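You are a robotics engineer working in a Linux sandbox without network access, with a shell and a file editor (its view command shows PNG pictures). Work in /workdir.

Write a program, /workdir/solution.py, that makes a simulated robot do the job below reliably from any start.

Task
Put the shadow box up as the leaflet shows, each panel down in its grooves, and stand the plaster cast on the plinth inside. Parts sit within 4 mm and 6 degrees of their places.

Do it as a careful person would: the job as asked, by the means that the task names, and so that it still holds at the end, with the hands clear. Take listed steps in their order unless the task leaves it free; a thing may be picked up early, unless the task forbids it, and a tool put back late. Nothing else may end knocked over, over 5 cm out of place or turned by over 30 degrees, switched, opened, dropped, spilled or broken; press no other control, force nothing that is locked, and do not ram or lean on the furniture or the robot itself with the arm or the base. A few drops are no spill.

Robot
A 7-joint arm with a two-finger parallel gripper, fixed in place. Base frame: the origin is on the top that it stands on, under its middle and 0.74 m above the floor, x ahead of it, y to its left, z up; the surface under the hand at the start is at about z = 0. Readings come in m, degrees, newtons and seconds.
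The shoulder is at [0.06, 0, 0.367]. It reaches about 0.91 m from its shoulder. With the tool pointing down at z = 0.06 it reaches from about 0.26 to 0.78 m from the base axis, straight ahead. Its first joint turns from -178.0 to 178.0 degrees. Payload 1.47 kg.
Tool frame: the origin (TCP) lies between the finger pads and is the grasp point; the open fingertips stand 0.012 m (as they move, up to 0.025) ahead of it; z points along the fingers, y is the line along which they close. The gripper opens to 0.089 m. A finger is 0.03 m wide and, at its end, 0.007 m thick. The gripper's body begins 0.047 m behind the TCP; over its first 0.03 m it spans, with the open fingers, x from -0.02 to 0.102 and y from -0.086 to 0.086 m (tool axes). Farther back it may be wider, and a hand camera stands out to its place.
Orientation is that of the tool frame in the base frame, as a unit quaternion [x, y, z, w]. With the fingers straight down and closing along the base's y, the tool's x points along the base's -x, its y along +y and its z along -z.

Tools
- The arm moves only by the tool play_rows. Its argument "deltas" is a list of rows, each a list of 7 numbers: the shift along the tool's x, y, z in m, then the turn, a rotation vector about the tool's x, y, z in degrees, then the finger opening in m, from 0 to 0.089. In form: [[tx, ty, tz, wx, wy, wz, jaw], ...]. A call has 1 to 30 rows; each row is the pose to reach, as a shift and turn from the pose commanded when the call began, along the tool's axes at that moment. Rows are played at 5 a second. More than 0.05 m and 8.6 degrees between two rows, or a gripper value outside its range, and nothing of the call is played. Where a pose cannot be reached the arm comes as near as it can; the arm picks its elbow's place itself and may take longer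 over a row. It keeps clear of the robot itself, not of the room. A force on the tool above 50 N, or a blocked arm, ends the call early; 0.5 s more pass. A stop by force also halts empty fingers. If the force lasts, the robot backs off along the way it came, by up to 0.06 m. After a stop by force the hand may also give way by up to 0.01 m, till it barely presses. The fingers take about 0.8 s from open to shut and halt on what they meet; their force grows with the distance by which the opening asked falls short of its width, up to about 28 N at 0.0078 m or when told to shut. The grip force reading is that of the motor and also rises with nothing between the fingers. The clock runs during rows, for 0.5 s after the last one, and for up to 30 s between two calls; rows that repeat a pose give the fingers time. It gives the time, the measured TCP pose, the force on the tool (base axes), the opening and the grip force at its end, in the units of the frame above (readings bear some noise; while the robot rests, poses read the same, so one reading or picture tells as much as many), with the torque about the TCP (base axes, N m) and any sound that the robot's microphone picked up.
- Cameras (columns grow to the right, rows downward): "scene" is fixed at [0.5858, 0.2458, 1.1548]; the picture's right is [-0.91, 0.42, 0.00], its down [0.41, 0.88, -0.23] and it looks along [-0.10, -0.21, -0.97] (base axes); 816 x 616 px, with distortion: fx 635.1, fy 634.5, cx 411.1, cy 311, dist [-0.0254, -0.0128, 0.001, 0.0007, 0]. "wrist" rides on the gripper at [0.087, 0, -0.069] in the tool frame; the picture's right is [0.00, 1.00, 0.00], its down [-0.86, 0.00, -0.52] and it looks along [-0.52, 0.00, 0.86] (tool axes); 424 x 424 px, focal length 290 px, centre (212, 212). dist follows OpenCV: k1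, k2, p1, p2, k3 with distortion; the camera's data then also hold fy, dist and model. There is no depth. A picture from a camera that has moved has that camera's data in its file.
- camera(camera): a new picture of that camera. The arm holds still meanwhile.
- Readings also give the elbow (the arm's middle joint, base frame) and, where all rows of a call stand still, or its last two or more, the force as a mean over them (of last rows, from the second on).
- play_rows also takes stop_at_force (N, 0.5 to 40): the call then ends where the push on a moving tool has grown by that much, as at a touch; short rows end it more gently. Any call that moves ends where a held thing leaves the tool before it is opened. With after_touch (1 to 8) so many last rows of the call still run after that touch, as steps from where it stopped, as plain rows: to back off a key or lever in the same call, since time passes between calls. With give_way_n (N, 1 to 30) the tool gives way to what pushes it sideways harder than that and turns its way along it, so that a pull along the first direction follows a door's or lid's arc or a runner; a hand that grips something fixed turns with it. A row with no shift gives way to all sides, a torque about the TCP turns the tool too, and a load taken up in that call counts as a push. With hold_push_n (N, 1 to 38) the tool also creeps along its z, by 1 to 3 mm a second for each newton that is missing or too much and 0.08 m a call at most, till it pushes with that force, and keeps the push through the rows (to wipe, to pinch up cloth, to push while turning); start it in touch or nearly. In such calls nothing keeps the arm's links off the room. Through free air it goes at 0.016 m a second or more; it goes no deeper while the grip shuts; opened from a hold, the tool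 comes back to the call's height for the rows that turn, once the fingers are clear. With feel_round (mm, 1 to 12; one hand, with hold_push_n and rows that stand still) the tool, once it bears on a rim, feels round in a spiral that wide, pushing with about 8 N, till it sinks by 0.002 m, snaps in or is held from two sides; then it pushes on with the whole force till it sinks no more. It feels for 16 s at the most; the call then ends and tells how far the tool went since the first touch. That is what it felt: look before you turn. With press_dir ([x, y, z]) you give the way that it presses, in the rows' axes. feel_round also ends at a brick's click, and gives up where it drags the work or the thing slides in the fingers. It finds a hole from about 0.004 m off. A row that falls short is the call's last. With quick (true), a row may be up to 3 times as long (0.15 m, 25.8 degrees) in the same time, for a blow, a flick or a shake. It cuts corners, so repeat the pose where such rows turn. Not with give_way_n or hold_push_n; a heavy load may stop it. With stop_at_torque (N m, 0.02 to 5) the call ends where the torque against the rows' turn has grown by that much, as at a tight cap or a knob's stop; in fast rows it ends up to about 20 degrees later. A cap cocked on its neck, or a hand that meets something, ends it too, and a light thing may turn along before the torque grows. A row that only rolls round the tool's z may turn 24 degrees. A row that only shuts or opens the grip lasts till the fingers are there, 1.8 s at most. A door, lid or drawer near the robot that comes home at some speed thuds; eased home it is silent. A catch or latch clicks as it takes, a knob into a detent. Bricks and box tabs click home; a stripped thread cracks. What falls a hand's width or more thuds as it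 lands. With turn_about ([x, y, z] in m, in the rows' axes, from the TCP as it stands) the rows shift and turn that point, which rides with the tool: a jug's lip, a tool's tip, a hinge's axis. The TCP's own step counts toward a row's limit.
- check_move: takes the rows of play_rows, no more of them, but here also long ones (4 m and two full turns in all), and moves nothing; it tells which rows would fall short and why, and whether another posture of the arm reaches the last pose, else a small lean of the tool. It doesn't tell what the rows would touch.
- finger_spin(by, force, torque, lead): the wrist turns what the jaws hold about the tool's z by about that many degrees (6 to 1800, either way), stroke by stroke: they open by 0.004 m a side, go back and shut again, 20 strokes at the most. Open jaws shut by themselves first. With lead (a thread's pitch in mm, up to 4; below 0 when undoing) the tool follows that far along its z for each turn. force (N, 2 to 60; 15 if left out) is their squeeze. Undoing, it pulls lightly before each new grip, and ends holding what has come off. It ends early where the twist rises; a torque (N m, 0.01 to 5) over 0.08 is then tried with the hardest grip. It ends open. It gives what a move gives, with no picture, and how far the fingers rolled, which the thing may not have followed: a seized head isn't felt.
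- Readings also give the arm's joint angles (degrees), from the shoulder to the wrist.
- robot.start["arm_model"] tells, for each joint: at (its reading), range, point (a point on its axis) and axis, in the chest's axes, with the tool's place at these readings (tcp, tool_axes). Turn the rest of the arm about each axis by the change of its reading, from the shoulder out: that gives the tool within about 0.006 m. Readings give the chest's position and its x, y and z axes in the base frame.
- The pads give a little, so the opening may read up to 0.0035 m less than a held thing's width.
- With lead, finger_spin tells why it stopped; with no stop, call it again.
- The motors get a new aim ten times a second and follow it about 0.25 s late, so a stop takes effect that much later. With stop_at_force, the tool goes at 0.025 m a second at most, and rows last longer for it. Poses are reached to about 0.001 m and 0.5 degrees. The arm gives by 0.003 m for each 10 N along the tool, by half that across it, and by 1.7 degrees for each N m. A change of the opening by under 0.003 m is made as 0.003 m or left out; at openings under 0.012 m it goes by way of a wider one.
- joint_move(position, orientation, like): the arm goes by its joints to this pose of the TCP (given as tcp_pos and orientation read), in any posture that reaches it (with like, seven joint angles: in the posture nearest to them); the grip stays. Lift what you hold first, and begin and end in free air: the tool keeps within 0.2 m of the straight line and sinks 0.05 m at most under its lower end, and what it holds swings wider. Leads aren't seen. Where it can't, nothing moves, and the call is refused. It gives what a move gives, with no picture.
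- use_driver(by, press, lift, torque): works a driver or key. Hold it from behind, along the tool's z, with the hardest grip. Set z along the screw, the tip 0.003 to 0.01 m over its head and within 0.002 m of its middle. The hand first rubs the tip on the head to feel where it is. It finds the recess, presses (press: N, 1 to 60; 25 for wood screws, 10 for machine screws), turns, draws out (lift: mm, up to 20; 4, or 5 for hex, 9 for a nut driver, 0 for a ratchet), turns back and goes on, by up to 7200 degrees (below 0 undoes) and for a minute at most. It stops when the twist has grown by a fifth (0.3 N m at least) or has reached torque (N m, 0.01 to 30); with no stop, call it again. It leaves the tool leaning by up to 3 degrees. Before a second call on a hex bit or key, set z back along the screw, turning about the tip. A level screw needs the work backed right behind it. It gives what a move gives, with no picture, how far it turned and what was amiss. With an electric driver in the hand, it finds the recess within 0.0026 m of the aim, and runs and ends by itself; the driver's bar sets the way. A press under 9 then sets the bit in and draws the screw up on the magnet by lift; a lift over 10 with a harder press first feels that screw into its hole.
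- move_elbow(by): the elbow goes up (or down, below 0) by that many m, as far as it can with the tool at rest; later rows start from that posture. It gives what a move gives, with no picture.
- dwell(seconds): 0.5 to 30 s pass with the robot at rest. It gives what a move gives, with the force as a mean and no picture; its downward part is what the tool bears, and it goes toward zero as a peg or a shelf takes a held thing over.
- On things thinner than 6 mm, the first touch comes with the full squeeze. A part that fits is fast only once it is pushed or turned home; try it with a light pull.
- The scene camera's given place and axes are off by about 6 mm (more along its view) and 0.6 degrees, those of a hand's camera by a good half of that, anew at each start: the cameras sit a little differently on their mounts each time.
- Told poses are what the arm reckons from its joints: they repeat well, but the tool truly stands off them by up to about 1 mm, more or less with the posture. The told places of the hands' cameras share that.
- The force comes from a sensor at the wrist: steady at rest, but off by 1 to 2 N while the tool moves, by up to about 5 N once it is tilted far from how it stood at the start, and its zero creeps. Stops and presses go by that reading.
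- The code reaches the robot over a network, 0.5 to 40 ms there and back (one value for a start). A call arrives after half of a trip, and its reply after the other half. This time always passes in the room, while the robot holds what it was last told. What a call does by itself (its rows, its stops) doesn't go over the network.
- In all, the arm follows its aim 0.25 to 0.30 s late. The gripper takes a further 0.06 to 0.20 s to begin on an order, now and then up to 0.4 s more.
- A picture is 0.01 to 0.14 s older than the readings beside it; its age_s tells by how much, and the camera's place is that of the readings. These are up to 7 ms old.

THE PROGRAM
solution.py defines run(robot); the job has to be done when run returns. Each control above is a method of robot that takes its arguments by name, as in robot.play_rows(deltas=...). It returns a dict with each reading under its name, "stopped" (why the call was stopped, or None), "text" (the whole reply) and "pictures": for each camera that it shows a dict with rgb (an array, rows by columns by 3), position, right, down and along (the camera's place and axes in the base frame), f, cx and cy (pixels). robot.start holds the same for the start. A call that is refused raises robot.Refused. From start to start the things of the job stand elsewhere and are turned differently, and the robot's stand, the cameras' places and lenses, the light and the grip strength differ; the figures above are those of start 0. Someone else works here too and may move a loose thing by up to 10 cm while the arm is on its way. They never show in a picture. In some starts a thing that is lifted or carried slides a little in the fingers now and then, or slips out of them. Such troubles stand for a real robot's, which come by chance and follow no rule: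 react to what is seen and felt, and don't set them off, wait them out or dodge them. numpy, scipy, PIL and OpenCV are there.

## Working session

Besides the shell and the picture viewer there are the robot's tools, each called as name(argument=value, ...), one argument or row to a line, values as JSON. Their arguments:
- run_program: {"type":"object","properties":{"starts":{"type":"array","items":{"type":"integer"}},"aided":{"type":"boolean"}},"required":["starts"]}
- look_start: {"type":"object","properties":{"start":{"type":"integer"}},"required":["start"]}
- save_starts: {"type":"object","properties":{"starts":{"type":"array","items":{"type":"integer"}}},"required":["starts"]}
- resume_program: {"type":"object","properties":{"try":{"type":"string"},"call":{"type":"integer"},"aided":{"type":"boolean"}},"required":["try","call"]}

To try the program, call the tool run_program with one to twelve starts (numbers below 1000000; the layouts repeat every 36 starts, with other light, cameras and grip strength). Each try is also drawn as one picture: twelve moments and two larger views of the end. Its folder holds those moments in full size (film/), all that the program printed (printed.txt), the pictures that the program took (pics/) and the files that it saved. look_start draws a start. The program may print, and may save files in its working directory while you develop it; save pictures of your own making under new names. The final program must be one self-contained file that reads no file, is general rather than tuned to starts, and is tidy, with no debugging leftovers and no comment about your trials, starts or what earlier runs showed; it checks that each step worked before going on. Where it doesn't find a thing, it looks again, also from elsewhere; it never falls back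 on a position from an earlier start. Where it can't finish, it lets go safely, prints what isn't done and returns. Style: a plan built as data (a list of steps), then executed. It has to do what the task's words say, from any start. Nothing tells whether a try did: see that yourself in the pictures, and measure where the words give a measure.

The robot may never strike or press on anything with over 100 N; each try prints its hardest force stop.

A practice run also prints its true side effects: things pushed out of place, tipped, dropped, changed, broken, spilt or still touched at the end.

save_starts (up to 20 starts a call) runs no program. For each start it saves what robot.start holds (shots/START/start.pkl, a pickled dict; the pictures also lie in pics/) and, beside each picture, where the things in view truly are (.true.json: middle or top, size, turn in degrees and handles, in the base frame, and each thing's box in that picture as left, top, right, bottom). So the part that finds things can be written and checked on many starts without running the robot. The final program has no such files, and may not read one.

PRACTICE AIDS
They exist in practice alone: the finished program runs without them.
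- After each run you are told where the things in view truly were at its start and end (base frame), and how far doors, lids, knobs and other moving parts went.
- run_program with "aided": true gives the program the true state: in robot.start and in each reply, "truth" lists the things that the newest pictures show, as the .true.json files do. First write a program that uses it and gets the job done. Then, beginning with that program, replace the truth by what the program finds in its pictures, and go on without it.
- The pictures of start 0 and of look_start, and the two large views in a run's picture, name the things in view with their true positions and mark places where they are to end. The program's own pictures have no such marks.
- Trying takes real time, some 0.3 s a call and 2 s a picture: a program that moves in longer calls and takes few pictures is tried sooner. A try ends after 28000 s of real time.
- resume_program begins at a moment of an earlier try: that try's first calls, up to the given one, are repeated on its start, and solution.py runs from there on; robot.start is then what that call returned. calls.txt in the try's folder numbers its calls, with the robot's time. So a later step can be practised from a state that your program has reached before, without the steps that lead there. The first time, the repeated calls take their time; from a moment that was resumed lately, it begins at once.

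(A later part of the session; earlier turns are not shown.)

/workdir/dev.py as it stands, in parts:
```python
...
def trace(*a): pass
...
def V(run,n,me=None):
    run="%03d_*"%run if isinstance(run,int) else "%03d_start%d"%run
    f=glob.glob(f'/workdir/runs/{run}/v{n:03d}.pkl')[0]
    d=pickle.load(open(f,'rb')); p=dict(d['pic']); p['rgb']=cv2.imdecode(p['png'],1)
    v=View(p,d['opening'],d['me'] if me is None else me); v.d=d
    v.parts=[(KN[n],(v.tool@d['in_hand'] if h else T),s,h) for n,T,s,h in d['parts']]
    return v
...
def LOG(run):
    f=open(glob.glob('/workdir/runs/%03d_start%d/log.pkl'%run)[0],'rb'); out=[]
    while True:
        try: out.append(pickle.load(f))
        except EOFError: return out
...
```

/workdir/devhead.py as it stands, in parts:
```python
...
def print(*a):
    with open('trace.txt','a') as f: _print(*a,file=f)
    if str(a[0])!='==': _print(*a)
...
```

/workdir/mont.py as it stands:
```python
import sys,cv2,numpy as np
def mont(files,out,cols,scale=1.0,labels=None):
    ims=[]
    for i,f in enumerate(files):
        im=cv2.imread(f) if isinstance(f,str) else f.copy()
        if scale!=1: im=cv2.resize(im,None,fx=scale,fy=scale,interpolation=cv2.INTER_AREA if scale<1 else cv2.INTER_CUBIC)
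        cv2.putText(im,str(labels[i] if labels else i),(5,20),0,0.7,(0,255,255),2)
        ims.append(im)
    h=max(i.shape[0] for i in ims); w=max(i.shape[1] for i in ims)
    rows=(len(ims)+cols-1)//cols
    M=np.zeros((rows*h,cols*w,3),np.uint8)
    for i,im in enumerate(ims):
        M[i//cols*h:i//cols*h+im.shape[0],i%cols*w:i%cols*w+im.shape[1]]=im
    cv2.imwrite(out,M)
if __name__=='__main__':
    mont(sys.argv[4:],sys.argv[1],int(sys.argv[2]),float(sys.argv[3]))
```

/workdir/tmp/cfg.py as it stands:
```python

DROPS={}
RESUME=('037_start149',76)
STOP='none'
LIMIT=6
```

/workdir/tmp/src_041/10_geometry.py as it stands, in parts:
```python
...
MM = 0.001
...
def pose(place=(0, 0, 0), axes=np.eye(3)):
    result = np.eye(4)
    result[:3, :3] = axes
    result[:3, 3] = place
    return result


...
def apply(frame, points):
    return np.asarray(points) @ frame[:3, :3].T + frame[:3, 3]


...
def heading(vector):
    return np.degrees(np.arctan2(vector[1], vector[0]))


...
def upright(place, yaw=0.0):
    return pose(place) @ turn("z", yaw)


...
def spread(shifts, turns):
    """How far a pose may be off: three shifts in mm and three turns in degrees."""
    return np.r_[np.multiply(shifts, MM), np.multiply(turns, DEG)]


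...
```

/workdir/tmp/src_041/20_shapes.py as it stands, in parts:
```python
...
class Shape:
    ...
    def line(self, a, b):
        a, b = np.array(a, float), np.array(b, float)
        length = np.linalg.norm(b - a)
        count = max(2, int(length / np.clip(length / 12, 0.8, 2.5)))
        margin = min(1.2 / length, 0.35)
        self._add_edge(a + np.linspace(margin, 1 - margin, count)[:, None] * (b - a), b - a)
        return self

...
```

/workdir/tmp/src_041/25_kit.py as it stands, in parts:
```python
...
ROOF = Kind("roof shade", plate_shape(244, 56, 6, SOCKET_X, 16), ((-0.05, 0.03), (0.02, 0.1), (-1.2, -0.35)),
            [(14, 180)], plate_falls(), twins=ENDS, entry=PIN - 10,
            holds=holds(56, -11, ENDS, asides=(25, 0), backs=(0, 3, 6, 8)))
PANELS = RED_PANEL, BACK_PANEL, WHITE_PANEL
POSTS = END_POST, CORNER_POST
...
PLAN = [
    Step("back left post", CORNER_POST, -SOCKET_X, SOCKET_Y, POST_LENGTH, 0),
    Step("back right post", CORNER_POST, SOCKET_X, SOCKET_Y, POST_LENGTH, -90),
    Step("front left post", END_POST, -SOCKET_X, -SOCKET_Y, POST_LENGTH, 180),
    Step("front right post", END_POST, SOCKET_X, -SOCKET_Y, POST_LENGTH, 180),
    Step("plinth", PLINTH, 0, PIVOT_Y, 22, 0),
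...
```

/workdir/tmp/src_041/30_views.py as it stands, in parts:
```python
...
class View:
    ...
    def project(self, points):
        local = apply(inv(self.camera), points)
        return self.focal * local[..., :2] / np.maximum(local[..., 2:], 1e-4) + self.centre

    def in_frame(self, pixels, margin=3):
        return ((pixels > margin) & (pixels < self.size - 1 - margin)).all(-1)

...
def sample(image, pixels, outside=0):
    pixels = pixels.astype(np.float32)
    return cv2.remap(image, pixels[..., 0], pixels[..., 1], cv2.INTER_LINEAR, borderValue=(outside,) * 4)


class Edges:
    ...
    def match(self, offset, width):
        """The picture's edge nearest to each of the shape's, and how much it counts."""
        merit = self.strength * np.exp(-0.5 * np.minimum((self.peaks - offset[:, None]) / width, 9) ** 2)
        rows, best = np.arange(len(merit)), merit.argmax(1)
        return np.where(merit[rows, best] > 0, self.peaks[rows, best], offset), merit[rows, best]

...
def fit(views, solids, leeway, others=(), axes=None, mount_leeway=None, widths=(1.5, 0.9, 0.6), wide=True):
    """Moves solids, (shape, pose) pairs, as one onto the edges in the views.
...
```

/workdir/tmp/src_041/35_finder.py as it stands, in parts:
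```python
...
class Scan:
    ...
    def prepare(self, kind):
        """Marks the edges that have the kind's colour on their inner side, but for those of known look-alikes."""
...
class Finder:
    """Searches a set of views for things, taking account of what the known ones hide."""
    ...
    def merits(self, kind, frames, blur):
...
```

View /workdir/tmp/m.png

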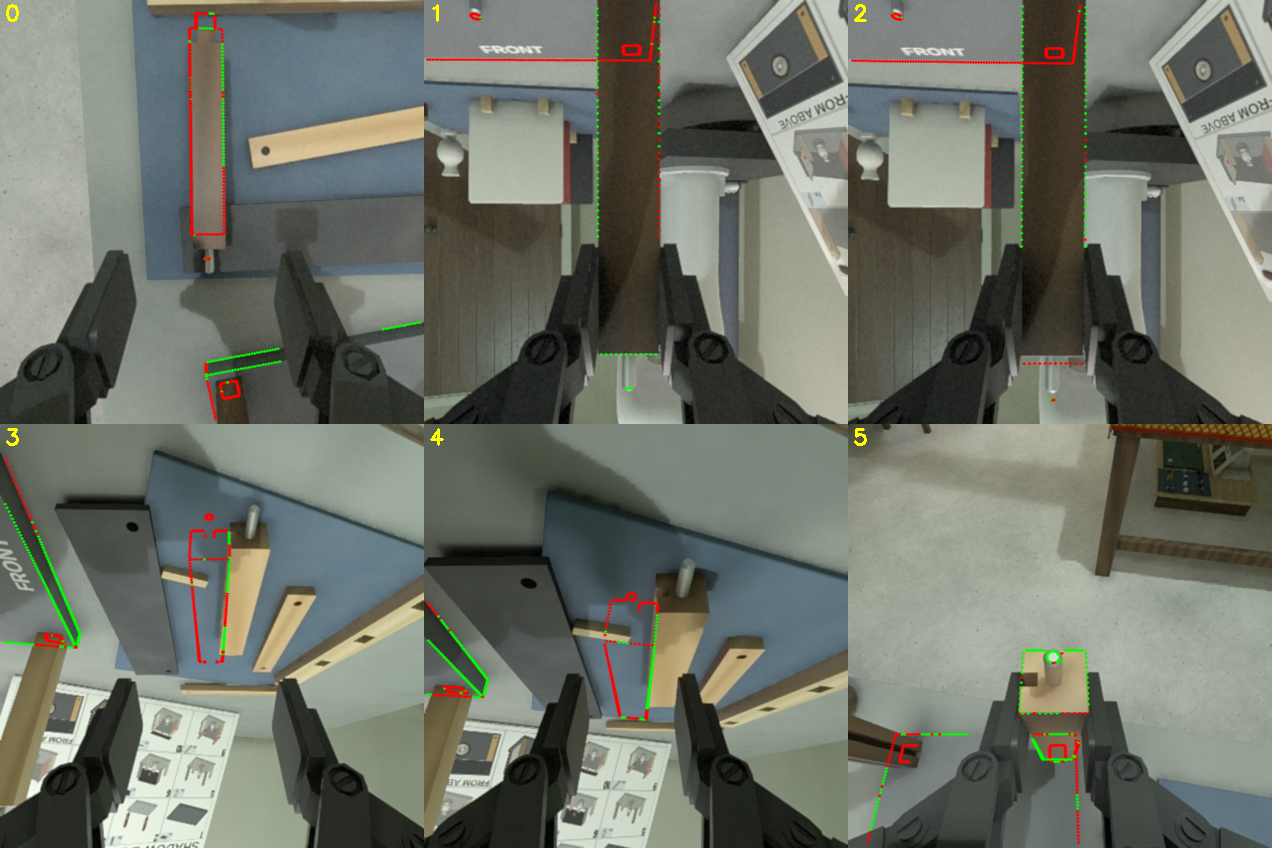

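```bash
cd /workdir; export OMP_NUM_THREADS=1 OPENBLAS_NUM_THREADS=1; python - <<EOF
from dev import *
ims=[]
for r in ((40,221),(40,222),(40,223),(40,227),(41,229),(41,234)):
    n=len(glob.glob('runs/%03d_start%d/v*.pkl'%r))-1
    T=[T for k,T,s,h in V(r,14).parts if k is ROOF][0]
    best=None
    for m in (n,n-1):
        v=V(r,m); xs,ys=np.meshgrid(np.arange(-140,140,.5),np.arange(-50,50,.5))
        P=apply(T,np.stack([xs,ys,0*xs-6],-1)*MM); px=v.project(P); c=v.in_frame(px).mean()
        if best is None or c>best[0]: best=c,sample(v.image,px)
    im=best[1][...,::-1].astype(np.uint8).copy()
    for x in range(0,560,40): cv2.line(im,(x,0),(x,8),(0,0,255))
    ims.append(im)
mont(ims,'tmp/m.png',2)
EOF
grep -h "built:" runs/04[01]*/trace.txt runs/03[3-6]*/trace.txt | awk '{print $7}' | sort -n | head -30 | tr '\n' ' '
python - <<EOF
from dev import *
for r in ((40,221),(40,222),(40,223),(40,227),(41,229),(41,234),(41,237),(36,160),(36,163)):
    print(r,min(x['joint angles'][3] for n,k,x in LOG(r)))
EOF
```

```text
34 36 41 43 68 68 68 68 69 69 69 69 69 69 69 77 82 85 90 91 93 94 96 96 110 112 115 118 119 125 (40, 221) 41.0
(40, 222) 37.0
(40, 223) 27.5
(40, 227) 46.2
(41, 229) 57.6
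(41, 234) 44.5
(41, 237) 52.5
(36, 160) 44.6
(36, 163) 38.7
```

View /workdir/tmp/m.png

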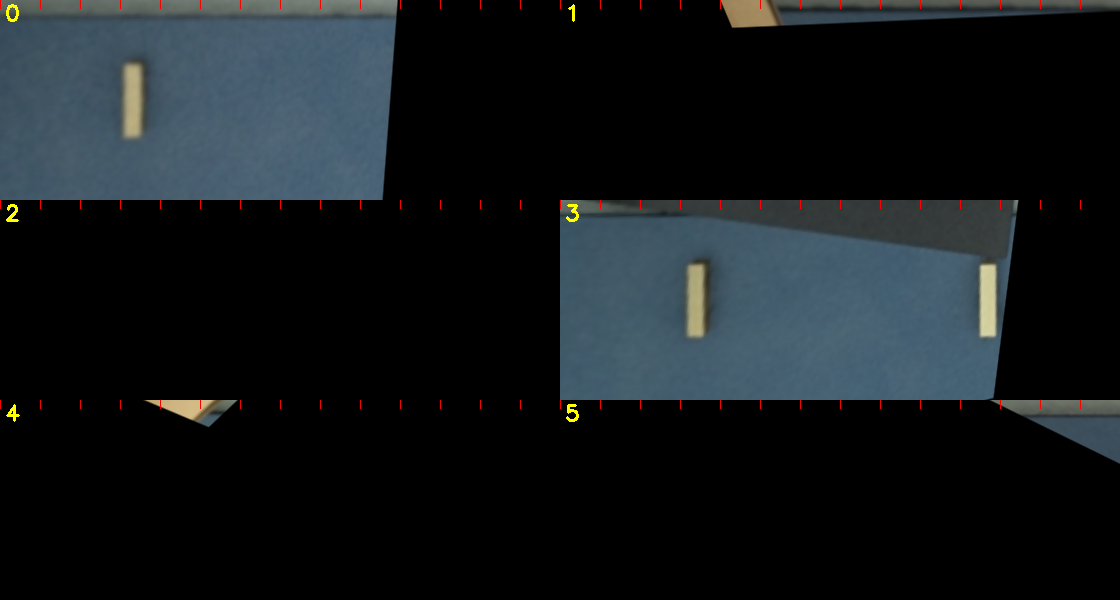

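```bash
cd /workdir; export OMP_NUM_THREADS=1 OPENBLAS_NUM_THREADS=1; cat > t12.py <<'EOF'
from dev import *
import re,collections
res=collections.defaultdict(list); bres=collections.defaultdict(list)
KS={s.name:s.kind for s in PLAN}
for d in sorted(glob.glob('runs/04[012]*_start*'))+sorted(glob.glob('runs/037*_start*')):
    r=(int(d[5:8]),int(d.split('start')[1])); step=None
    for l in open(d+'/trace.txt'):
        if l.startswith('=='): step=l[3:].strip()
        m=re.match(r'\s+t(\d+) v(\d+) (still|built): share (\S+) sup (\d+)',l)
        if not m: continue
        n=int(m[2])
        try: v=V(r,n); w=V(r,n+1)
        except Exception: continue
        if m[3]=='still':
            k=KS[step]; c=[(T,i) for i,(kk,T,s,h) in enumerate(v.parts) if kk is k and not s]
            if not c: continue
            T,i=min(c,key=lambda a:np.linalg.norm(apply(a[0],k.middle)-apply(v.tool,[0,0,.08])))
            others=[(kk.shape,TT) for j,(kk,TT,s,h) in enumerate(v.parts) if j!=i]
            f=fit([v],[(k.shape,T)],spread((5,5,1),(1,1,2)),others,upright(apply(T,k.middle),heading(T[:3,0])))
            F=Finder([v],v.d['grey'],others); F.scans[0].prepare(k)
            res[k.name].append((round(float(F.merits(k,f.pose[None],2.5*MM)[0]),2),r[1],n,round(f.share,2)))
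        else:
            for i,(k,T,s,h) in enumerate(v.parts):
                if s and k in (*POSTS,*PANELS):
                    others=[(kk.shape,TT) for j,(kk,TT,s,h) in enumerate(v.parts) if j!=i]
                    f=fit([v],[(k.shape,T)],spread((2,2,1),(0.5,0.5,1)),others)
                    if f.sought>40: bres[k.name].append((round(f.share,2),r[1],n,int(f.sought)))
for k,v in res.items(): print(k,len(v),np.median([a[0] for a in v]),[tuple(map(float,a)) for a in sorted(v)[:6]])
print()
for k,v in bres.items(): print(k,len(v),np.median([a[0] for a in v]),[tuple(map(float,a)) for a in sorted(v)[:14]])
EOF
timeout 570 python t12.py | sed 's/\.0,/,/g;s/\.0)/)/g'
```

```text
corner post 70 0.53 [(0.02, 234, 17, 0.86), (0.13, 150, 18, 0.75), (0.18, 222, 17, 0.71), (0.19, 241, 19, 0.75), (0.26, 222, 18, 0.73), (0.26, 234, 18, 0.72)]
end post 87 0.6 [(-0.1, 239, 36, 0.15), (0.1, 239, 34, 0.34), (0.1, 239, 35, 0.39), (0.28, 229, 27, 0.82), (0.3, 239, 41, 0.88), (0.3, 239, 52, 0.83)]
plinth 47 0.58 [(0.18, 155, 47, 0.25), (0.19, 155, 46, 0.38), (0.26, 241, 36, 0.69), (0.28, 151, 35, 0.83), (0.3, 234, 30, 0.68), (0.33, 222, 31, 0.69)]
cast 30 0.515 [(0.44, 229, 45, 0.81), (0.45, 234, 34, 0.78), (0.45, 237, 34, 0.9), (0.46, 149, 36, 0.84), (0.47, 231, 54, 0.85), (0.47, 234, 33, 0.79)]
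back panel 32 0.36 [(0.14, 239, 72, 0.68), (0.16, 239, 73, 0.34), (0.19, 236, 38, 0.65), (0.28, 222, 41, 0.65), (0.28, 229, 48, 0.45), (0.29, 221, 39, 0.39)]
red panel 32 0.47 [(0.25, 229, 53, 0.51), (0.28, 227, 43, 0.8), (0.3, 229, 52, 0.65), (0.37, 227, 42, 0.59), (0.39, 228, 42, 0.78), (0.39, 234, 42, 0.66)]
white panel 30 0.47 [(0.29, 227, 47, 0.86), (0.32, 228, 46, 0.82), (0.37, 229, 57, 0.61), (0.37, 234, 46, 0.59), (0.37, 236, 48, 0.62), (0.38, 237, 47, 0.75)]
tie rail 104 0.575 [(-0.1, 221, 51, 0.19), (-0.1, 239, 129, 0.46), (0.09, 239, 130, 0.99), (0.18, 239, 128, 0.52), (0.2, 241, 68, 0.92), (0.21, 222, 59, 0.94)]
roof shade 36 0.41000000000000003 [(0.18, 237, 62, 0.79), (0.24, 228, 62, 0.79), (0.25, 221, 67, 0.76), (0.25, 231, 85, 0.79), (0.25, 236, 73, 0.79), (0.26, 149, 76, 0.82)]

corner post 122 0.82 [(0.14, 239, 78, 63), (0.23, 239, 81, 64), (0.24, 239, 88, 59), (0.26, 239, 89, 58), (0.57, 234, 47, 52), (0.65, 221, 48, 66), (0.7, 241, 58, 63), (0.72, 239, 25, 102), (0.74, 150, 50, 73), (0.74, 221, 24, 126), (0.74, 222, 42, 77), (0.74, 223, 42, 72), (0.74, 234, 23, 88), (0.75, 150, 24, 86)]
end post 117 0.89 [(0.63, 221, 63, 50), (0.7, 150, 58, 81), (0.76, 236, 53, 84), (0.78, 151, 52, 80), (0.79, 227, 48, 80), (0.8, 236, 53, 82), (0.81, 221, 44, 73), (0.81, 229, 50, 44), (0.82, 221, 40, 106), (0.82, 236, 45, 84), (0.84, 149, 50, 63), (0.84, 236, 41, 108), (0.85, 221, 48, 59), (0.85, 227, 40, 102)]
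back panel 61 0.86 [(0, 239, 94, 114), (0.01, 239, 88, 145), (0.05, 239, 89, 144), (0.27, 149, 72, 151), (0.27, 241, 70, 132), (0.29, 229, 64, 142), (0.3, 234, 57, 140), (0.36, 229, 54, 127), (0.39, 239, 78, 146), (0.41, 149, 50, 122), (0.42, 221, 63, 68), (0.42, 236, 69, 135), (0.44, 150, 58, 145), (0.45, 234, 47, 134)]
red panel 10 0.56 [(0.04, 239, 89, 66), (0.19, 239, 88, 62), (0.4, 222, 50, 59), (0.54, 236, 53, 42), (0.55, 149, 50, 50), (0.57, 227, 48, 41), (0.58, 229, 58, 45), (0.6, 241, 58, 63), (0.75, 229, 59, 71), (0.77, 237, 48, 63)]
```

```bash
cd /workdir; for r in runs/0[34]*_start*; do awk '/^==/{h=$NF} / pick: /{print h, $5, FILENAME, $2}' $r/trace.txt 2>/dev/null; done | grep -v "038_\|039_" | sort -k1,1 -k2,2n | awk '{c[$1]++; if (c[$1]<=7) printf "%s %s %s %s\n",$1,$2,substr($3,6,13),$4}' | column -c 200
```

```text
bash: column: command not found
```

```bash
cd /workdir; for r in runs/0[34]*_start*; do awk '/^==/{h=$NF} / pick: /{print h, $5, FILENAME, $2, $7}' $r/trace.txt 2>/dev/null; done | grep -v "038_\|039_" | sort -k1,1 -k2,2n | awk '{c[$1]++; if (c[$1]==1) printf "\n%s: ",$1; if (c[$1]<=12) printf "%s(%s %s n%s) ",$2,substr($3,7,2) "/" substr($3,15,3),$4,$5}'
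```

```text
cast: 0.66(37/150 v45 n236) 0.74(36/158 v39 n270) 0.75(40/222 v37 n239) 0.76(41/234 v34 n256) 0.78(36/158 v40 n416) 0.78(41/229 v45 n243) 0.78(41/236 v35 n240) 0.79(41/234 v33 n112) 0.81(36/166 v34 n240) 0.81(36/170 v36 n260) 0.83(36/158 v42 n112) 0.83(36/160 v35 n236) 
panel: 0.40(40/221 v39 n343) 0.41(31/105 v39 n348) 0.41(41/229 v49 n348) 0.42(31/89/ v39 n348) 0.45(31/105 v38 n168) 0.45(31/105 v45 n94) 0.45(41/229 v48 n168) 0.45(41/237 v49 n92) 0.46(31/105 v41 n142) 0.46(33/144 v38 n165) 0.46(35/188 v46 n92) 0.46(36/160 v41 n138) 
plinth: 0.40(37/155 v46 n159) 0.50(33/168 v32 n280) 0.54(31/105 v31 n267) 0.54(31/132 v35 n266) 0.55(37/150 v40 n285) 0.56(31/89/ v31 n329) 0.58(37/150 v43 n128) 0.59(31/132 v34 n132) 0.59(37/150 v35 n284) 0.59(37/150 v41 n454) 0.60(33/144 v33 n136) 0.60(36/166 v30 n328) 
post: 0.39(30/43/ v18 n198) 0.39(42/239 v35 n205) 0.40(42/239 v34 n107) 0.42(30/43/ v13 n69) 0.62(37/155 v23 n311) 0.64(31/105 v13 n92) 0.64(31/105 v14 n208) 0.65(37/150 v14 n190) 0.66(31/132 v18 n113) 0.66(35/188 v17 n86) 0.66(36/158 v18 n202) 0.66(36/163 v13 n62) 
rail: 0.00(42/239 v130 n0) 0.30(37/149 v65 n89) 0.34(42/239 v95 n161) 0.38(42/239 v119 n207) 0.38(42/239 v123 n438) 0.39(42/239 v107 n454) 0.40(42/239 v106 n257) 0.41(42/239 v134 n209) 0.43(42/239 v120 n315) 0.46(42/239 v135 n353) 0.47(42/239 v128 n279) 0.51(42/239 v122 n251) 
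shade: 0.44(40/223 v63 n459) 0.52(40/222 v64 n478) 0.54(41/234 v60 n465) 0.56(36/166 v60 n465) 0.59(31/105 v61 n464) 0.62(40/222 v63 n231) 0.63(40/221 v66 n479) 0.64(36/158 v73 n480) 0.64(41/229 v72 n467) 0.65(31/105 v60 n241) 0.65(36/170 v65 n462) 0.66(36/158 v72 n233) 
```

```bash
cd /workdir; ls; cat mk.sh ed.py cfg.sh; wc -l src/*.py; diff -r src tmp/src_041
```

```text
__pycache__
cam.py
cfg.sh
dev.py
devhead.py
drops.py
ed.py
ev.sh
exp1.py
exp2.py
exp3.py
exp4.py
exp5.py
exp6.py
exp7.py
exp8.py
exphead.py
lg.py
lib0.py
mk.sh
mont.py
pics
runs
shots
sm.py
solution.py
src
start0
t1.py
t10.py
t11.py
t12.py
t2.py
t3.py
t3.sh
t4.py
t5.py
t6.py
t7.py
t8.py
t9.py
tf.sh
tmp
tr.py
truthfind.py
#!/bin/sh
cd /workdir; cat src/*.py devhead.py "$@" > solution.py; python -m py_compile solution.py
def sub(f,a,b,cnt=1):
    s=open(f).read(); assert a in s,(f,a); open(f,'w').write(s.replace(a,b,cnt))
def between(f,a,b,new):
    s=open(f).read(); i=s.index(a); j=s.index(b,i) if b else len(s); open(f,'w').write(s[:i]+new+s[j:])
G,S,K,W,F,A,B,J=['src/'+n+'.py' for n in ('10_geometry','20_shapes','25_kit','30_views','35_finder','40_arm','50_bench','70_job')]; P='src/60_planner.py'
#!/bin/sh
# cfg.sh "DROPS dict" RESUME STOP LIMIT
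cd /workdir; printf "\nDROPS=$1\nRESUME=${2:-None}\nSTOP='${3:-none}'\nLIMIT=${4:-5}\n" > tmp/cfg.py; ./mk.sh drops.py tmp/cfg.py
    85 src/10_geometry.py
   192 src/20_shapes.py
   196 src/25_kit.py
   258 src/30_views.py
   161 src/35_finder.py
   223 src/40_arm.py
   179 src/50_bench.py
   202 src/60_planner.py
   478 src/70_job.py
  1974 total
diff -r src/70_job.py tmp/src_041/70_job.py
378,384d377
<             if abs(miss[2] - kind.entry) < 0.004 and miss[2] > 0.4 * kind.entry + 0.5 * MM:
<                 arm.play(np.zeros((3, 6)), hold_push_n=8, feel_round=3, press_dir=(-arm.aim[2, :3]).tolist())
<                 trace("feel", (apply(arm.tool @ self.in_hand, foot) - apply(goal, foot)) / MM, arm.state["force"], arm.state["stopped"], arm.state["text"].split("chest axes")[-1][60:])
<                 self.check_hold()
<                 self.touch(shift(z=home[2, 3] - 0.008 - arm.aim[2, 3]) @ arm.aim, 6)
<                 miss = apply(arm.tool @ self.in_hand, foot) - apply(goal, foot)
<                 trace("down2", miss / MM, arm.state["force"])
```

```bash
cd /workdir; cat src/70_job.py
```

```text
# ---------------------------------------------------------------- the job

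CLEAR_HEIGHT = 0.23
MOST_WEIGHT = 3.0
SWEEP = -54, 80
NUDGES = (0, 0), (0, 0), (0, 0), (1, 0), (-1, 0), (0, 1), (0, -1), (2, 0), (-2, 0)


class Job:
    def __init__(self, robot):
        self.arm, self.bench = Arm(robot), Bench()
        self.planner = Planner(self.arm, self.bench)
        self.grip = self.in_hand = self.origin = None

    @property
    def held(self):
        return self.grip and self.grip.part

    # ---- moving

    def check_hold(self):
        lost = "left the tool" in (self.arm.state["stopped"] or "")
        if self.held and (lost or self.arm.opening < 0.8 * self.grip.hold.width - 1.7 * MM):
            trace("LOST", self.arm.state["text"])
            name, self.held.pose, self.grip = self.held.kind.name, None, None
            raise Trouble(f"the {name} slipped out of the fingers")

    def went(self, stopped):
        self.check_hold()
        if stopped:
            raise Trouble(f"the arm was stopped: {stopped}")

    def move(self, target, speed=0.2):
        self.went(self.arm.glide(target, speed))

    def touch(self, target, force, speed=0.025):
        """Goes towards a pose till something is met; tells whether it was."""
        stopped = self.arm.glide(target, speed, stop_at_force=force)
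        self.check_hold()
        return bool(stopped)

    def headroom(self, tool):
        """The shift up that takes the hand and what it holds clear over all things."""
        points = np.r_[hand_shape(0.089).corners, [0.04 * UP], apply(self.in_hand, self.held.kind.skin) if self.held else np.zeros((0, 3))]
        return max(0, CLEAR_HEIGHT - apply(tool, points)[:, 2].min()) * UP

    def aloft(self, tool):
        """The pose over this one from which the arm may swing, drawn in or out as its reach demands."""
        rise, outward = self.headroom(tool), unit(tool[:3, 3] * [1, 1, 0])
        _, pull = min((self.arm.kinematics.plan(pose(rise + pull * outward) @ tool, tool)[0] + 25 * abs(pull), abs(pull), pull)
                      for pull in (0, -0.03, 0.03, -0.06, 0.06, -0.09, 0.1))[1:]
        return pose(rise + pull * outward) @ tool

    def unwind(self, end):
        for joints in self.arm.stages(end):
            tool = self.arm.kinematics.forward(np.radians(joints))[0]
            with contextlib.suppress(Refusal):
                self.went(self.arm.reach(pose(self.headroom(tool)) @ tool, joints))

    def travel(self, target, *later):
        """Up, across by the joints and down to a pose, in a posture that also reaches the later poses."""
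        arm = self.arm
        start, end = self.aloft(arm.aim), self.aloft(target)
        if start[2, 3] > arm.aim[2, 3] + 0.01:
            stopped = arm.glide(start, 0.2)
            self.went(stopped if arm.aim[2, 3] < start[2, 3] - 0.03 else None)
        joints = arm.kinematics.posture(end, target, *later)
        if abs(joints - arm.joints)[[2, 4]].max() > 100:
            trace("unwind", arm.joints, joints)
            self.unwind(joints)
        try:
            self.went(arm.reach(end, joints))
        except Refusal:
            trace("REFUSED", end)
            poses = arm.line(end, target, *later)
            if arm.can_follow(poses):
                self.went(arm.follow(poses))
            else:
                self.unwind(joints)
                self.went(arm.reach(end, joints))
        if not np.allclose(end, target):
            self.move(target)

    def carry(self, target, *later):
        """Takes the held part to a pose by the straight way, or else by the joints."""
        poses = self.planner.route(self.arm.line(target, *later), self.held, self.in_hand)
        if self.arm.can_follow([*poses, *later]):
            stopped = self.arm.follow(poses)
            self.check_hold()
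            if not stopped:
                return
            trace("SHORT", self.arm.state["text"])
        trace("JOINTS")
        self.travel(target, *later)

    # ---- looking

    def look(self):
        view = self.arm.look()
        if self.held:
            self.held.pose = view.tool @ self.in_hand
        return view

    def look_round(self, azimuths, radius, height):
        """Views straight down from an arc about the robot."""
        self.arm.jaw = 0.089
        here = heading(self.arm.tool[:3, 3])
        self.move(self.aloft(shift(z=0.04) @ self.arm.aim))
        views = []
        for azimuth in sorted(azimuths, reverse=here > np.mean(azimuths)):
            self.travel(turn("z", azimuth) @ hand_pose((radius, 0, height), 0, 35))
            views.append(self.look())
        return views

    def survey(self):
        """Finds the floor, learns from it how the camera truly sits, and then finds the rest."""
        bench, views = self.bench, []
        for azimuths, radius, height in (((-25, 0, 25), 0.42, 0.54), ((-50, -15, 15, 50), 0.38, 0.48)):
            views += self.look_round(azimuths, radius, height)
            bench.grey = np.median(np.concatenate([tint(view.image)[:280:4, ::4].reshape(-1, 3) for view in views]), 0)
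            bench.find(Finder(views, bench.grey, bench.solids()), bench.floor, spots_near(np.zeros(2), 0.8))
            if bench.floor.pose is not None:
                break
        else:
            raise Trouble("the stage floor isn't to be seen")
        place, close = bench.floor.middle, []
        for yaw, lean, height in ((130, 0, 0.27), (45, 15, 0.25), (-45, 15, 0.25), (-130, 0, 0.27)):
            self.went(self.arm.swing(hand_pose((*place[:2], height), heading(place) + yaw, lean)))
            close.append(self.look())
        bench.calibrate(views + close)
        views = self.look_round(heading(place) + np.linspace(*SWEEP, 6), 0.47, 0.54)
        bench.grey = np.median(np.concatenate([tint(view.image)[:280:4, ::4].reshape(-1, 3) for view in views]), 0)
        bench.take_stock(views + close)

    def search(self, kind):
        """Looks the table over again, first near the hand and then everywhere, till no part of this kind is missing."""
        bench, spot = self.bench, self.arm.tool[:3, 3]
        sweep = heading(bench.floor.middle) + np.array(SWEEP)
        azimuths = np.clip(heading(spot), *sweep + [20, -20]) + np.array([-20, 0, 20])
        bench.review(self.look_round(azimuths, np.clip(np.hypot(*spot[:2]) - 0.03, 0.42, 0.6), 0.46), spots_near(spot, 0.3))
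        for count, radius, height in ((7, 0.42, 0.5), (8, 0.56, 0.45)):
            if any(part.kind is kind and part.pose is None for part in bench.parts):
                bench.review(self.look_round(np.linspace(*sweep, count), radius, height), spots_near(bench.floor.middle, 0.7))

    def measure(self, view, z_leeway):
        """Finds where the held part sits in the fingers; it may have slid. Tells whether it was made out well."""
        part = self.held
        result = fit([view], [part.solid], spread((2, 0.7, z_leeway), (0.5, 1.5, 0.5)), axes=view.tool)
        trace("held", result, inv(view.tool) @ result.move @ view.tool)
        sagged = shift(z=-0.014) @ view.tool @ inv(self.grip.hold.on_part)
        starts = slides(view, part.kind.shape, sagged, spread((26, 0.6, 26), (0.4, 8 if part.kind is CAST else 4, 0.5)))
        other = max((fit([view], [(part.kind.shape, start)], spread((2, 0.7, 3), (0.5, 1.5, 0.5)), axes=view.tool) for start in starts),
                    key=lambda way: way.score)
        trace("slid", other, inv(view.tool) @ other.pose @ inv(self.in_hand), round(other.score), round(result.score))
        doubt = max(3, 0.15 * result.score) if apart(other.pose, result.pose, 5, 4) > 1 else 0
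        result = other if other.score > result.score + doubt else result
        part.pose, self.in_hand = result.pose, inv(view.tool) @ result.pose
        return result.share > 0.5

    def sight(self, view, step):
        """Where the floor stands as this view shows it, judged by all that is built on it."""
        bench = self.bench
        built = [bench.floor, *bench.built()]
        solids, others = [thing.solid for thing in built], bench.solids(*built)
        result = fit([view], solids, spread((1.5, 1.5, 0.05), (0.02, 0.02, 0.4)), others)
        trace("built", result, inv(bench.floor.pose) @ result.pose)
        if result.share < 0.5:
            wider = fit([view], solids, spread((8, 8, 0.05), (0.02, 0.02, 3)), others)
            trace("WIDER", wider, inv(bench.floor.pose) @ wider.pose)
            if wider.share > result.share + 0.15:
                bench.move_floor(wider.pose)
                return wider.pose
        if step.kind is CAST:
            plinth = next(part for part in built if part.kind is PLINTH)
            found = fit([view], [(PLINTH.shape, result.move @ plinth.pose)], spread((0.6, 0.6, 0.01), (0.01, 0.01, 0.01)),
                        bench.solids(plinth), axes=result.pose, wide=False)
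            trace("plinth", found, untwist(inv(result.pose) @ found.move @ result.pose)[:2] / MM)
            return found.move @ result.pose if found.sought > 20 else result.pose
        return result.pose

    # ---- taking parts

    def refine(self, part, view, leeway, ways=(np.eye(4),)):
        """Fits a loose part to all its views, with a new one; if it isn't there, it counts as missing."""
        part.views = part.views + [view]
        result = self.bench.identify(part, part.views, leeway, ways)
        trace("pick", result, inv(part.pose) @ result.pose)
        if result.share < 0.35:
            part.pose = None
            raise Trouble(f"the {part.kind.name} isn't where it was")
        part.pose = result.pose

    def confirm(self, part, view, tolerance=0.006):
        """Checks with a new view that a part still lies where it was just seen."""
        axes = upright(part.middle, heading(part.pose[:3, 0]))
        result = fit([view], [part.solid], spread((5, 5, 0.3), (0.3, 0.3, 1.5)), self.bench.solids(part), axes)
        trace("still", result, inv(part.pose) @ result.pose)
        if result.sought > 30 and (result.share < 0.3 or np.linalg.norm(apply(result.move, part.middle) - part.middle) > tolerance):
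            part.pose = None
            self.move(approach(self.arm.aim, 0.05))
            raise Trouble(f"the {part.kind.name} has been moved")

    def candidates(self, step):
        """The loose parts that would do for a step; one that has gone astray comes first, as it may be in the way."""
        parts = [part for part in self.bench.parts if part.kind is step.kind and not part.step and part.pose is not None]
        return [part for part in parts if part.astray] or parts

    def close_in(self, step):
        """Brings the hand over a part for a step and has a close look; gives the grip, if there is any."""
        grip = self.planner.choose(step, self.candidates(step))
        for _ in range(4):
            if grip is None:
                break
            self.arm.jaw = min(0.089, grip.opening + 0.02)
            over = approach(grip.tool(), 0.11)
            self.planner.failed.append(grip.tool())
            self.travel(over, grip.tool())
            self.planner.failed.pop()
            part, before, view = grip.part, grip.part.pose, self.look()
            self.confirm(part, view, 0.02)
            self.refine(part, view, spread((5, 5, 2), (2, 2, 5)), part.kind.twins[:4 if tilt(part.pose) < 40 else 1])
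            cost, grip = self.planner.rate(part, grip.hold, self.bench.obstacles(part))
            if apart(before, part.pose, 15, 15) > 1 or not np.isfinite(cost):
                grip = self.planner.choose(step, self.candidates(step))
            if grip and grip.part is part and apart(over, approach(grip.tool(), 0.11), 30, 20) < 1:
                self.move(approach(grip.tool(), 0.11))
                return grip
        return None

    def pick(self, grip):
        """Takes a part after a second, closer look and lifts it a little."""
        arm, part, hold = self.arm, grip.part, grip.hold
        arm.jaw = grip.opening
        self.went(arm.follow([approach(grip.tool(), 0.065), approach(grip.tool(), hold.clear)]))
        view = self.look()
        self.confirm(part, view)
        self.refine(part, view, spread((2, 2, 2), (1, 1, 1)))
        tool, part.views = grip.tool(), []
        self.planner.failed.append(tool)
        self.move(approach(tool, hold.clear))
        tare = arm.state["force"][2]
        if self.touch(tool, 7) and np.linalg.norm(arm.tool[:3, 3] - tool[:3, 3]) > 4 * MM:
            trace("met", untwist(inv(arm.tool) @ tool)[:3] / MM, arm.state["force"])
            self.withdraw(grip.opening)
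            raise Trouble(f"the fingers met something on their way to the {part.kind.name}")
        if part.kind in (RAIL, ROOF):
            self.confirm(part, self.look())
        arm.set_jaw(0)
        trace("grip", arm.opening, arm.state["force"])
        if not hold.width - 3.5 * MM < arm.opening < hold.span + 3.5 * MM or arm.opening < 2 * MM:
            self.withdraw(grip.opening)
            part.pose = None
            raise Trouble(f"the fingers missed the {part.kind.name}")
        part.astray = True
        slip = untwist(inv(arm.tool) @ squared(part) @ hold.way_in) * [1, 0, 1, 0, 1, 0]
        self.grip, self.in_hand, self.origin = grip, twist(slip) @ inv(hold.on_part), squared(part)
        if hold.span > hold.width:
            self.move(part.pose @ hold.raised, 0.05)
        self.move(shift(z=0.03) @ arm.aim, 0.04)
        trace("lift", arm.opening, tare - arm.state["force"][2])
        if arm.opening > hold.width + 3.5 * MM or tare - arm.state["force"][2] > MOST_WEIGHT:
            self.touch(shift(z=-0.03) @ arm.aim, 5)
            part.pose = None
            self.withdraw(grip.opening)
            raise Trouble(f"something else came up with the {part.kind.name}")
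        self.planner.failed.pop()

    def drag(self, part):
        """Draws a part out of a tight spot with the fingertips on top of it."""
        arm, (tool, way) = self.arm, self.planner.clearing(part)
        trace("drag", tool, way / MM)
        arm.jaw = 0
        self.travel(approach(tool, 0.1), tool)
        view, before = self.look(), part.middle
        self.confirm(part, view, 0.02)
        self.refine(part, view, spread((4, 4, 2), (2, 2, 4)))
        tool = pose((part.middle - before) * [1, 1, 0]) @ tool
        self.move(approach(shift(z=0.01) @ tool, 0.065))
        self.touch(shift(z=0.01) @ tool, 5)
        if self.touch(shift(z=-0.01) @ tool, 4, 0.015):
            arm.glide(pose(way) @ arm.aim, 0.025, hold_push_n=4, press_dir=(-arm.aim[2, :3]).tolist())
        part.pose, part.views = pose((arm.tool[:3, 3] - tool[:3, 3]) * [1, 1, 0]) @ part.pose, []
        self.move(shift(z=0.01) @ arm.aim)
        self.move(approach(arm.aim, 0.1))
        self.refine(part, self.look(), spread((6, 6, 2), (2, 2, 8)))

    # ---- putting parts down

    def withdraw(self, opening):
        """Opens the jaws and draws the hand back."""
        self.grip, start = None, self.arm.aim
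        self.arm.set_jaw(opening)
        stopped = self.arm.follow([start @ shift(z=-0.015 * i) for i in range(1, 5)] + [approach(start, 0.09)])
        self.went(stopped if np.linalg.norm(self.arm.tool[:3, 3] - start[:3, 3]) < 0.055 else None)

    def set_down(self, tool):
        """Carries the held part to where the tool has this pose and lowers it till it rests."""
        self.carry(shift(z=0.06) @ tool, tool)
        self.touch(shift(z=-0.02) @ tool, 5)
        self.held.pose = self.arm.tool @ self.in_hand
        trace("set down", untwist(inv(self.arm.tool) @ tool)[:3] / MM)

    def put_back(self):
        """Returns a post to where it was taken from; any other part is set down on a free place."""
        part, opening, place = self.held, self.grip.opening, self.origin
        if part.kind not in POSTS:
            place = self.planner.berth(part, settled(part.kind, np.eye(4)), opening, [[inv(self.in_hand)]])
        self.set_down(place @ inv(self.in_hand))
        self.withdraw(opening)

    def shift_grip(self, stance, hold):
        """Stands the held panel on the table and moves the opened jaws along it to another hold."""
        arm, part, gap = self.arm, self.held, 6 * MM
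        place = self.planner.berth(part, settled(part.kind, stance), 0.016, [[inv(self.in_hand)], [hold.on_part]])
        self.set_down(place @ inv(self.in_hand))
        self.grip, part.pose = None, place
        arm.set_jaw(hold.width + 2 * gap)
        tool, top = place @ hold.on_part, apply(place, part.kind.skin)[:, 2].max()
        yaw = heading(tool[:3, 1]) + 90
        self.move(hand_pose((*arm.aim[:2, 3], top - 0.02), yaw), 0.04)
        self.move(hand_pose(tool[:3, 3], yaw), 0.06)
        self.move(tool, 0.04)
        arm.set_jaw(0)
        self.grip, self.in_hand = Grip(part, hold, part.kind.gap), inv(hold.on_part)
        trace("shifted", arm.opening)
        self.move(shift(z=0.03) @ arm.aim, 0.04)

    def regrip_panel(self):
        """Brings the jaws to the usual hold on a panel's top edge, by way of a corner if they are on a side."""
        tool, end = inv(self.in_hand), self.held.kind.skin[:, 0].max()
        side, facing = np.sign(tool[0, 3]), -np.sign(tool[1, 1])
        if tool[2, 2] > -0.45 or tool[2, 3] < -0.04:
            corner = hand_pose((side * (end - 0.02), 0, -0.02), 90 - 90 * facing, -45 * side * facing)
            self.shift_grip(turn("y", -90 * side), Hold(corner, 4, 0, direct=False))
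        self.shift_grip(np.eye(4), next(hold for hold in self.held.kind.holds if hold.on_part[1, 1] * facing < 0))

    def lay_aside(self, step):
        """Lays the held part down where it can be taken with a hold that brings it into its place."""
        part, opening = self.held, self.grip.opening
        stance = settled(part.kind, hand_pose((0, 0, 0), 0) @ inv(self.grip.hold.on_part))
        later = [hold.on_part for hold in part.kind.holds if hold.direct and (stance @ hold.on_part)[2, 2] < -0.6
                 and apply(stance @ hold.on_part, hand_shape(opening).corners)[:, 2].min() > MM
                 and np.isfinite(self.planner.goal(step, part, inv(hold.on_part), opening)[0])]
        place = self.planner.berth(part, stance, opening, [[self.grip.hold.on_part], later[:3] or [self.grip.hold.on_part]])
        self.set_down(place @ inv(self.in_hand))
        self.withdraw(opening)

    def seat(self, step):
        """Lowers the held part into its place by sight and touch, lets go and checks how it sits."""
        kind, arm, bench, part = step.kind, self.arm, self.bench, self.held
        foot = np.array([0, 0, kind.skin[:, 2].min()])
        z_leeway, place = 0.5 if kind is CAST else 2, None
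        for attempt, (dx, dy) in enumerate(NUDGES):
            go = self.carry if place is None else lambda target, _: self.move(target, 0.08)
            if place is None:
                _, place = self.planner.goal(step, part, self.in_hand, self.grip.opening)
            aside = pose(-0.04 * unit(place[:3, 3] * [1, 1, 0])) if kind in PANELS else np.eye(4)
            go(shift(z=kind.entry + 0.038) @ bench.floor.pose @ aside @ place @ inv(self.in_hand), bench.floor.pose @ place @ inv(self.in_hand))
            view = self.look()
            well_seen = self.measure(view, z_leeway)
            if kind in PANELS:
                slide = untwist(self.in_hand @ self.grip.hold.on_part)
                if (abs(slide) > spread((20, 5, 7), (3, 5, 3))).any() or not well_seen or attempt == 3:
                    trace("SLID", well_seen, self.in_hand @ self.grip.hold.on_part)
                    self.in_hand, place = shift(x=np.clip(slide[0], -0.015, 0.015) * well_seen) @ inv(self.grip.hold.on_part), None
                    self.regrip_panel()
                    continue
            floor = self.sight(view, step)
            goal = floor @ place @ shift(dx * MM, dy * MM)
            home = goal @ inv(self.in_hand)
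            self.move(shift(z=kind.entry + 0.025) @ home, 0.08)
            for height, force, speed in ((kind.entry + 0.006, 5, 0.025), (max(-0.002, kind.entry - 0.008), 4, 0.01), (-0.008, 6, 0.025)):
                blocked = self.touch(shift(z=height) @ home, force, speed)
                miss = apply(arm.tool @ self.in_hand, foot) - apply(goal, foot)
                trace("down", miss / MM, arm.state["force"], blocked)
                if blocked:
                    break
            if abs(miss[2] - kind.entry) < 0.004 and miss[2] > 0.4 * kind.entry + 0.5 * MM:
                arm.play(np.zeros((3, 6)), hold_push_n=8, feel_round=3, press_dir=(-arm.aim[2, :3]).tolist())
                trace("feel", (apply(arm.tool @ self.in_hand, foot) - apply(goal, foot)) / MM, arm.state["force"], arm.state["stopped"], arm.state["text"].split("chest axes")[-1][60:])
                self.check_hold()
                self.touch(shift(z=home[2, 3] - 0.008 - arm.aim[2, 3]) @ arm.aim, 6)
                miss = apply(arm.tool @ self.in_hand, foot) - apply(goal, foot)
                trace("down2", miss / MM, arm.state["force"])
            if miss[2] < 0.4 * kind.entry + 0.5 * MM:
                part.pose = floor @ place
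                self.withdraw(self.grip.opening)
                if miss[2] > 2 * MM and kind not in (PLINTH, CAST) and arm.tool[2, 2] < -0.99:
                    self.press_home(part, miss[2])
                return self.check(part)
            z_leeway = 2
            if abs(miss[2] - kind.entry) < 0.008 and kind is not CAST:
                self.in_hand = inv(arm.tool) @ shift(z=kind.entry + 0.3 * MM - miss[2]) @ arm.tool @ self.in_hand
                z_leeway = 0.1
            self.move(shift(z=max(0.02, kind.entry + 0.025 - miss[2])) @ arm.aim, 0.05)
        raise Trouble(f"the {kind.name} doesn't go into its place")

    def press_home(self, part, proud):
        """Presses a part that stopped short down with a fingertip, and feels whether it is home then."""
        arm = self.arm
        top = apply(part.pose, [0, 0, part.kind.skin[:, 2].max()])
        tool = pose(top, arm.aim[:3, :3]) @ shift(y=3 * MM, z=-fingertip(0))
        self.move(shift(z=proud + 0.025) @ pose((*arm.aim[:2, 3], tool[2, 3]), tool[:3, :3]))
        arm.set_jaw(0)
        self.move(shift(z=proud + 0.01) @ tool)
        self.touch(shift(z=-0.008) @ tool, 10)
        proud = arm.tool[2, 3] - tool[2, 3]
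        trace("press", proud / MM)
        self.move(shift(z=0.025) @ arm.aim)
        arm.jaw = 0.05
        self.move(shift(z=0.04) @ arm.aim)
        if proud > 2.5 * MM:
            part.pose = shift(z=proud) @ part.pose
            raise Trouble(f"the {part.kind.name} sticks above its place")

    def check(self, part):
        """Notes whether a part that has just been put in is seen to sit in its place; a post's grooves show only from above."""
        self.refine(part, self.look(), spread((1, 1, 1), (0.5, 0.5, 1)), part.kind.twins[:4 if part.kind in POSTS else 1])
        if part.kind not in POSTS or self.arm.tool[2, 2] < -0.8:
            self.bench.judge(part)

    # ---- the plan

    def tackle(self, step):
        """Does the next thing that a step needs."""
        if self.held and self.held.kind in PANELS:
            self.regrip_panel()
        elif self.held:
            return self.put_back()
        elif any(part.kind is step.kind and part.pose is None for part in self.bench.parts):
            return self.search(step.kind)
        else:
            grip = self.close_in(step)
            if grip is None:
                return self.drag(self.candidates(step)[0])
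            if self.bench.judge(grip.part):
                return None
            self.pick(grip)
            if not grip.hold.direct:
                if step.kind not in PANELS:
                    return self.lay_aside(step)
                self.regrip_panel()
        self.seat(step)

    def work(self):
        """Carries out the plan; a step that didn't work out is tried again."""
        tries = dict.fromkeys(PLAN, 0)
        while self.bench.undone():
            step = self.bench.undone()[0]
            tries[step] += 1
            if tries[step] > 12:
                raise Trouble(f"the {step.name} couldn't be fitted")
            print("==", step.name)
            try:
                self.tackle(step)
            except Trouble as trouble:
                print(f"{step.name}: {trouble}")

    def stand_clear(self):
        """Puts back what is still held and raises the hand."""
        try:
            if self.held:
                self.put_back()
            self.move(self.aloft(shift(z=0.04) @ self.arm.aim))
        except Trouble as trouble:
            print(f"while letting go: {trouble}")


def run(robot):
    job = Job(robot)
    try:
        job.survey()
        job.work()
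    except Trouble as trouble:
        print(f"stopped: {trouble}")
    job.stand_clear()
    for step in job.bench.undone():
        print(f"not done: {step.name}")
```

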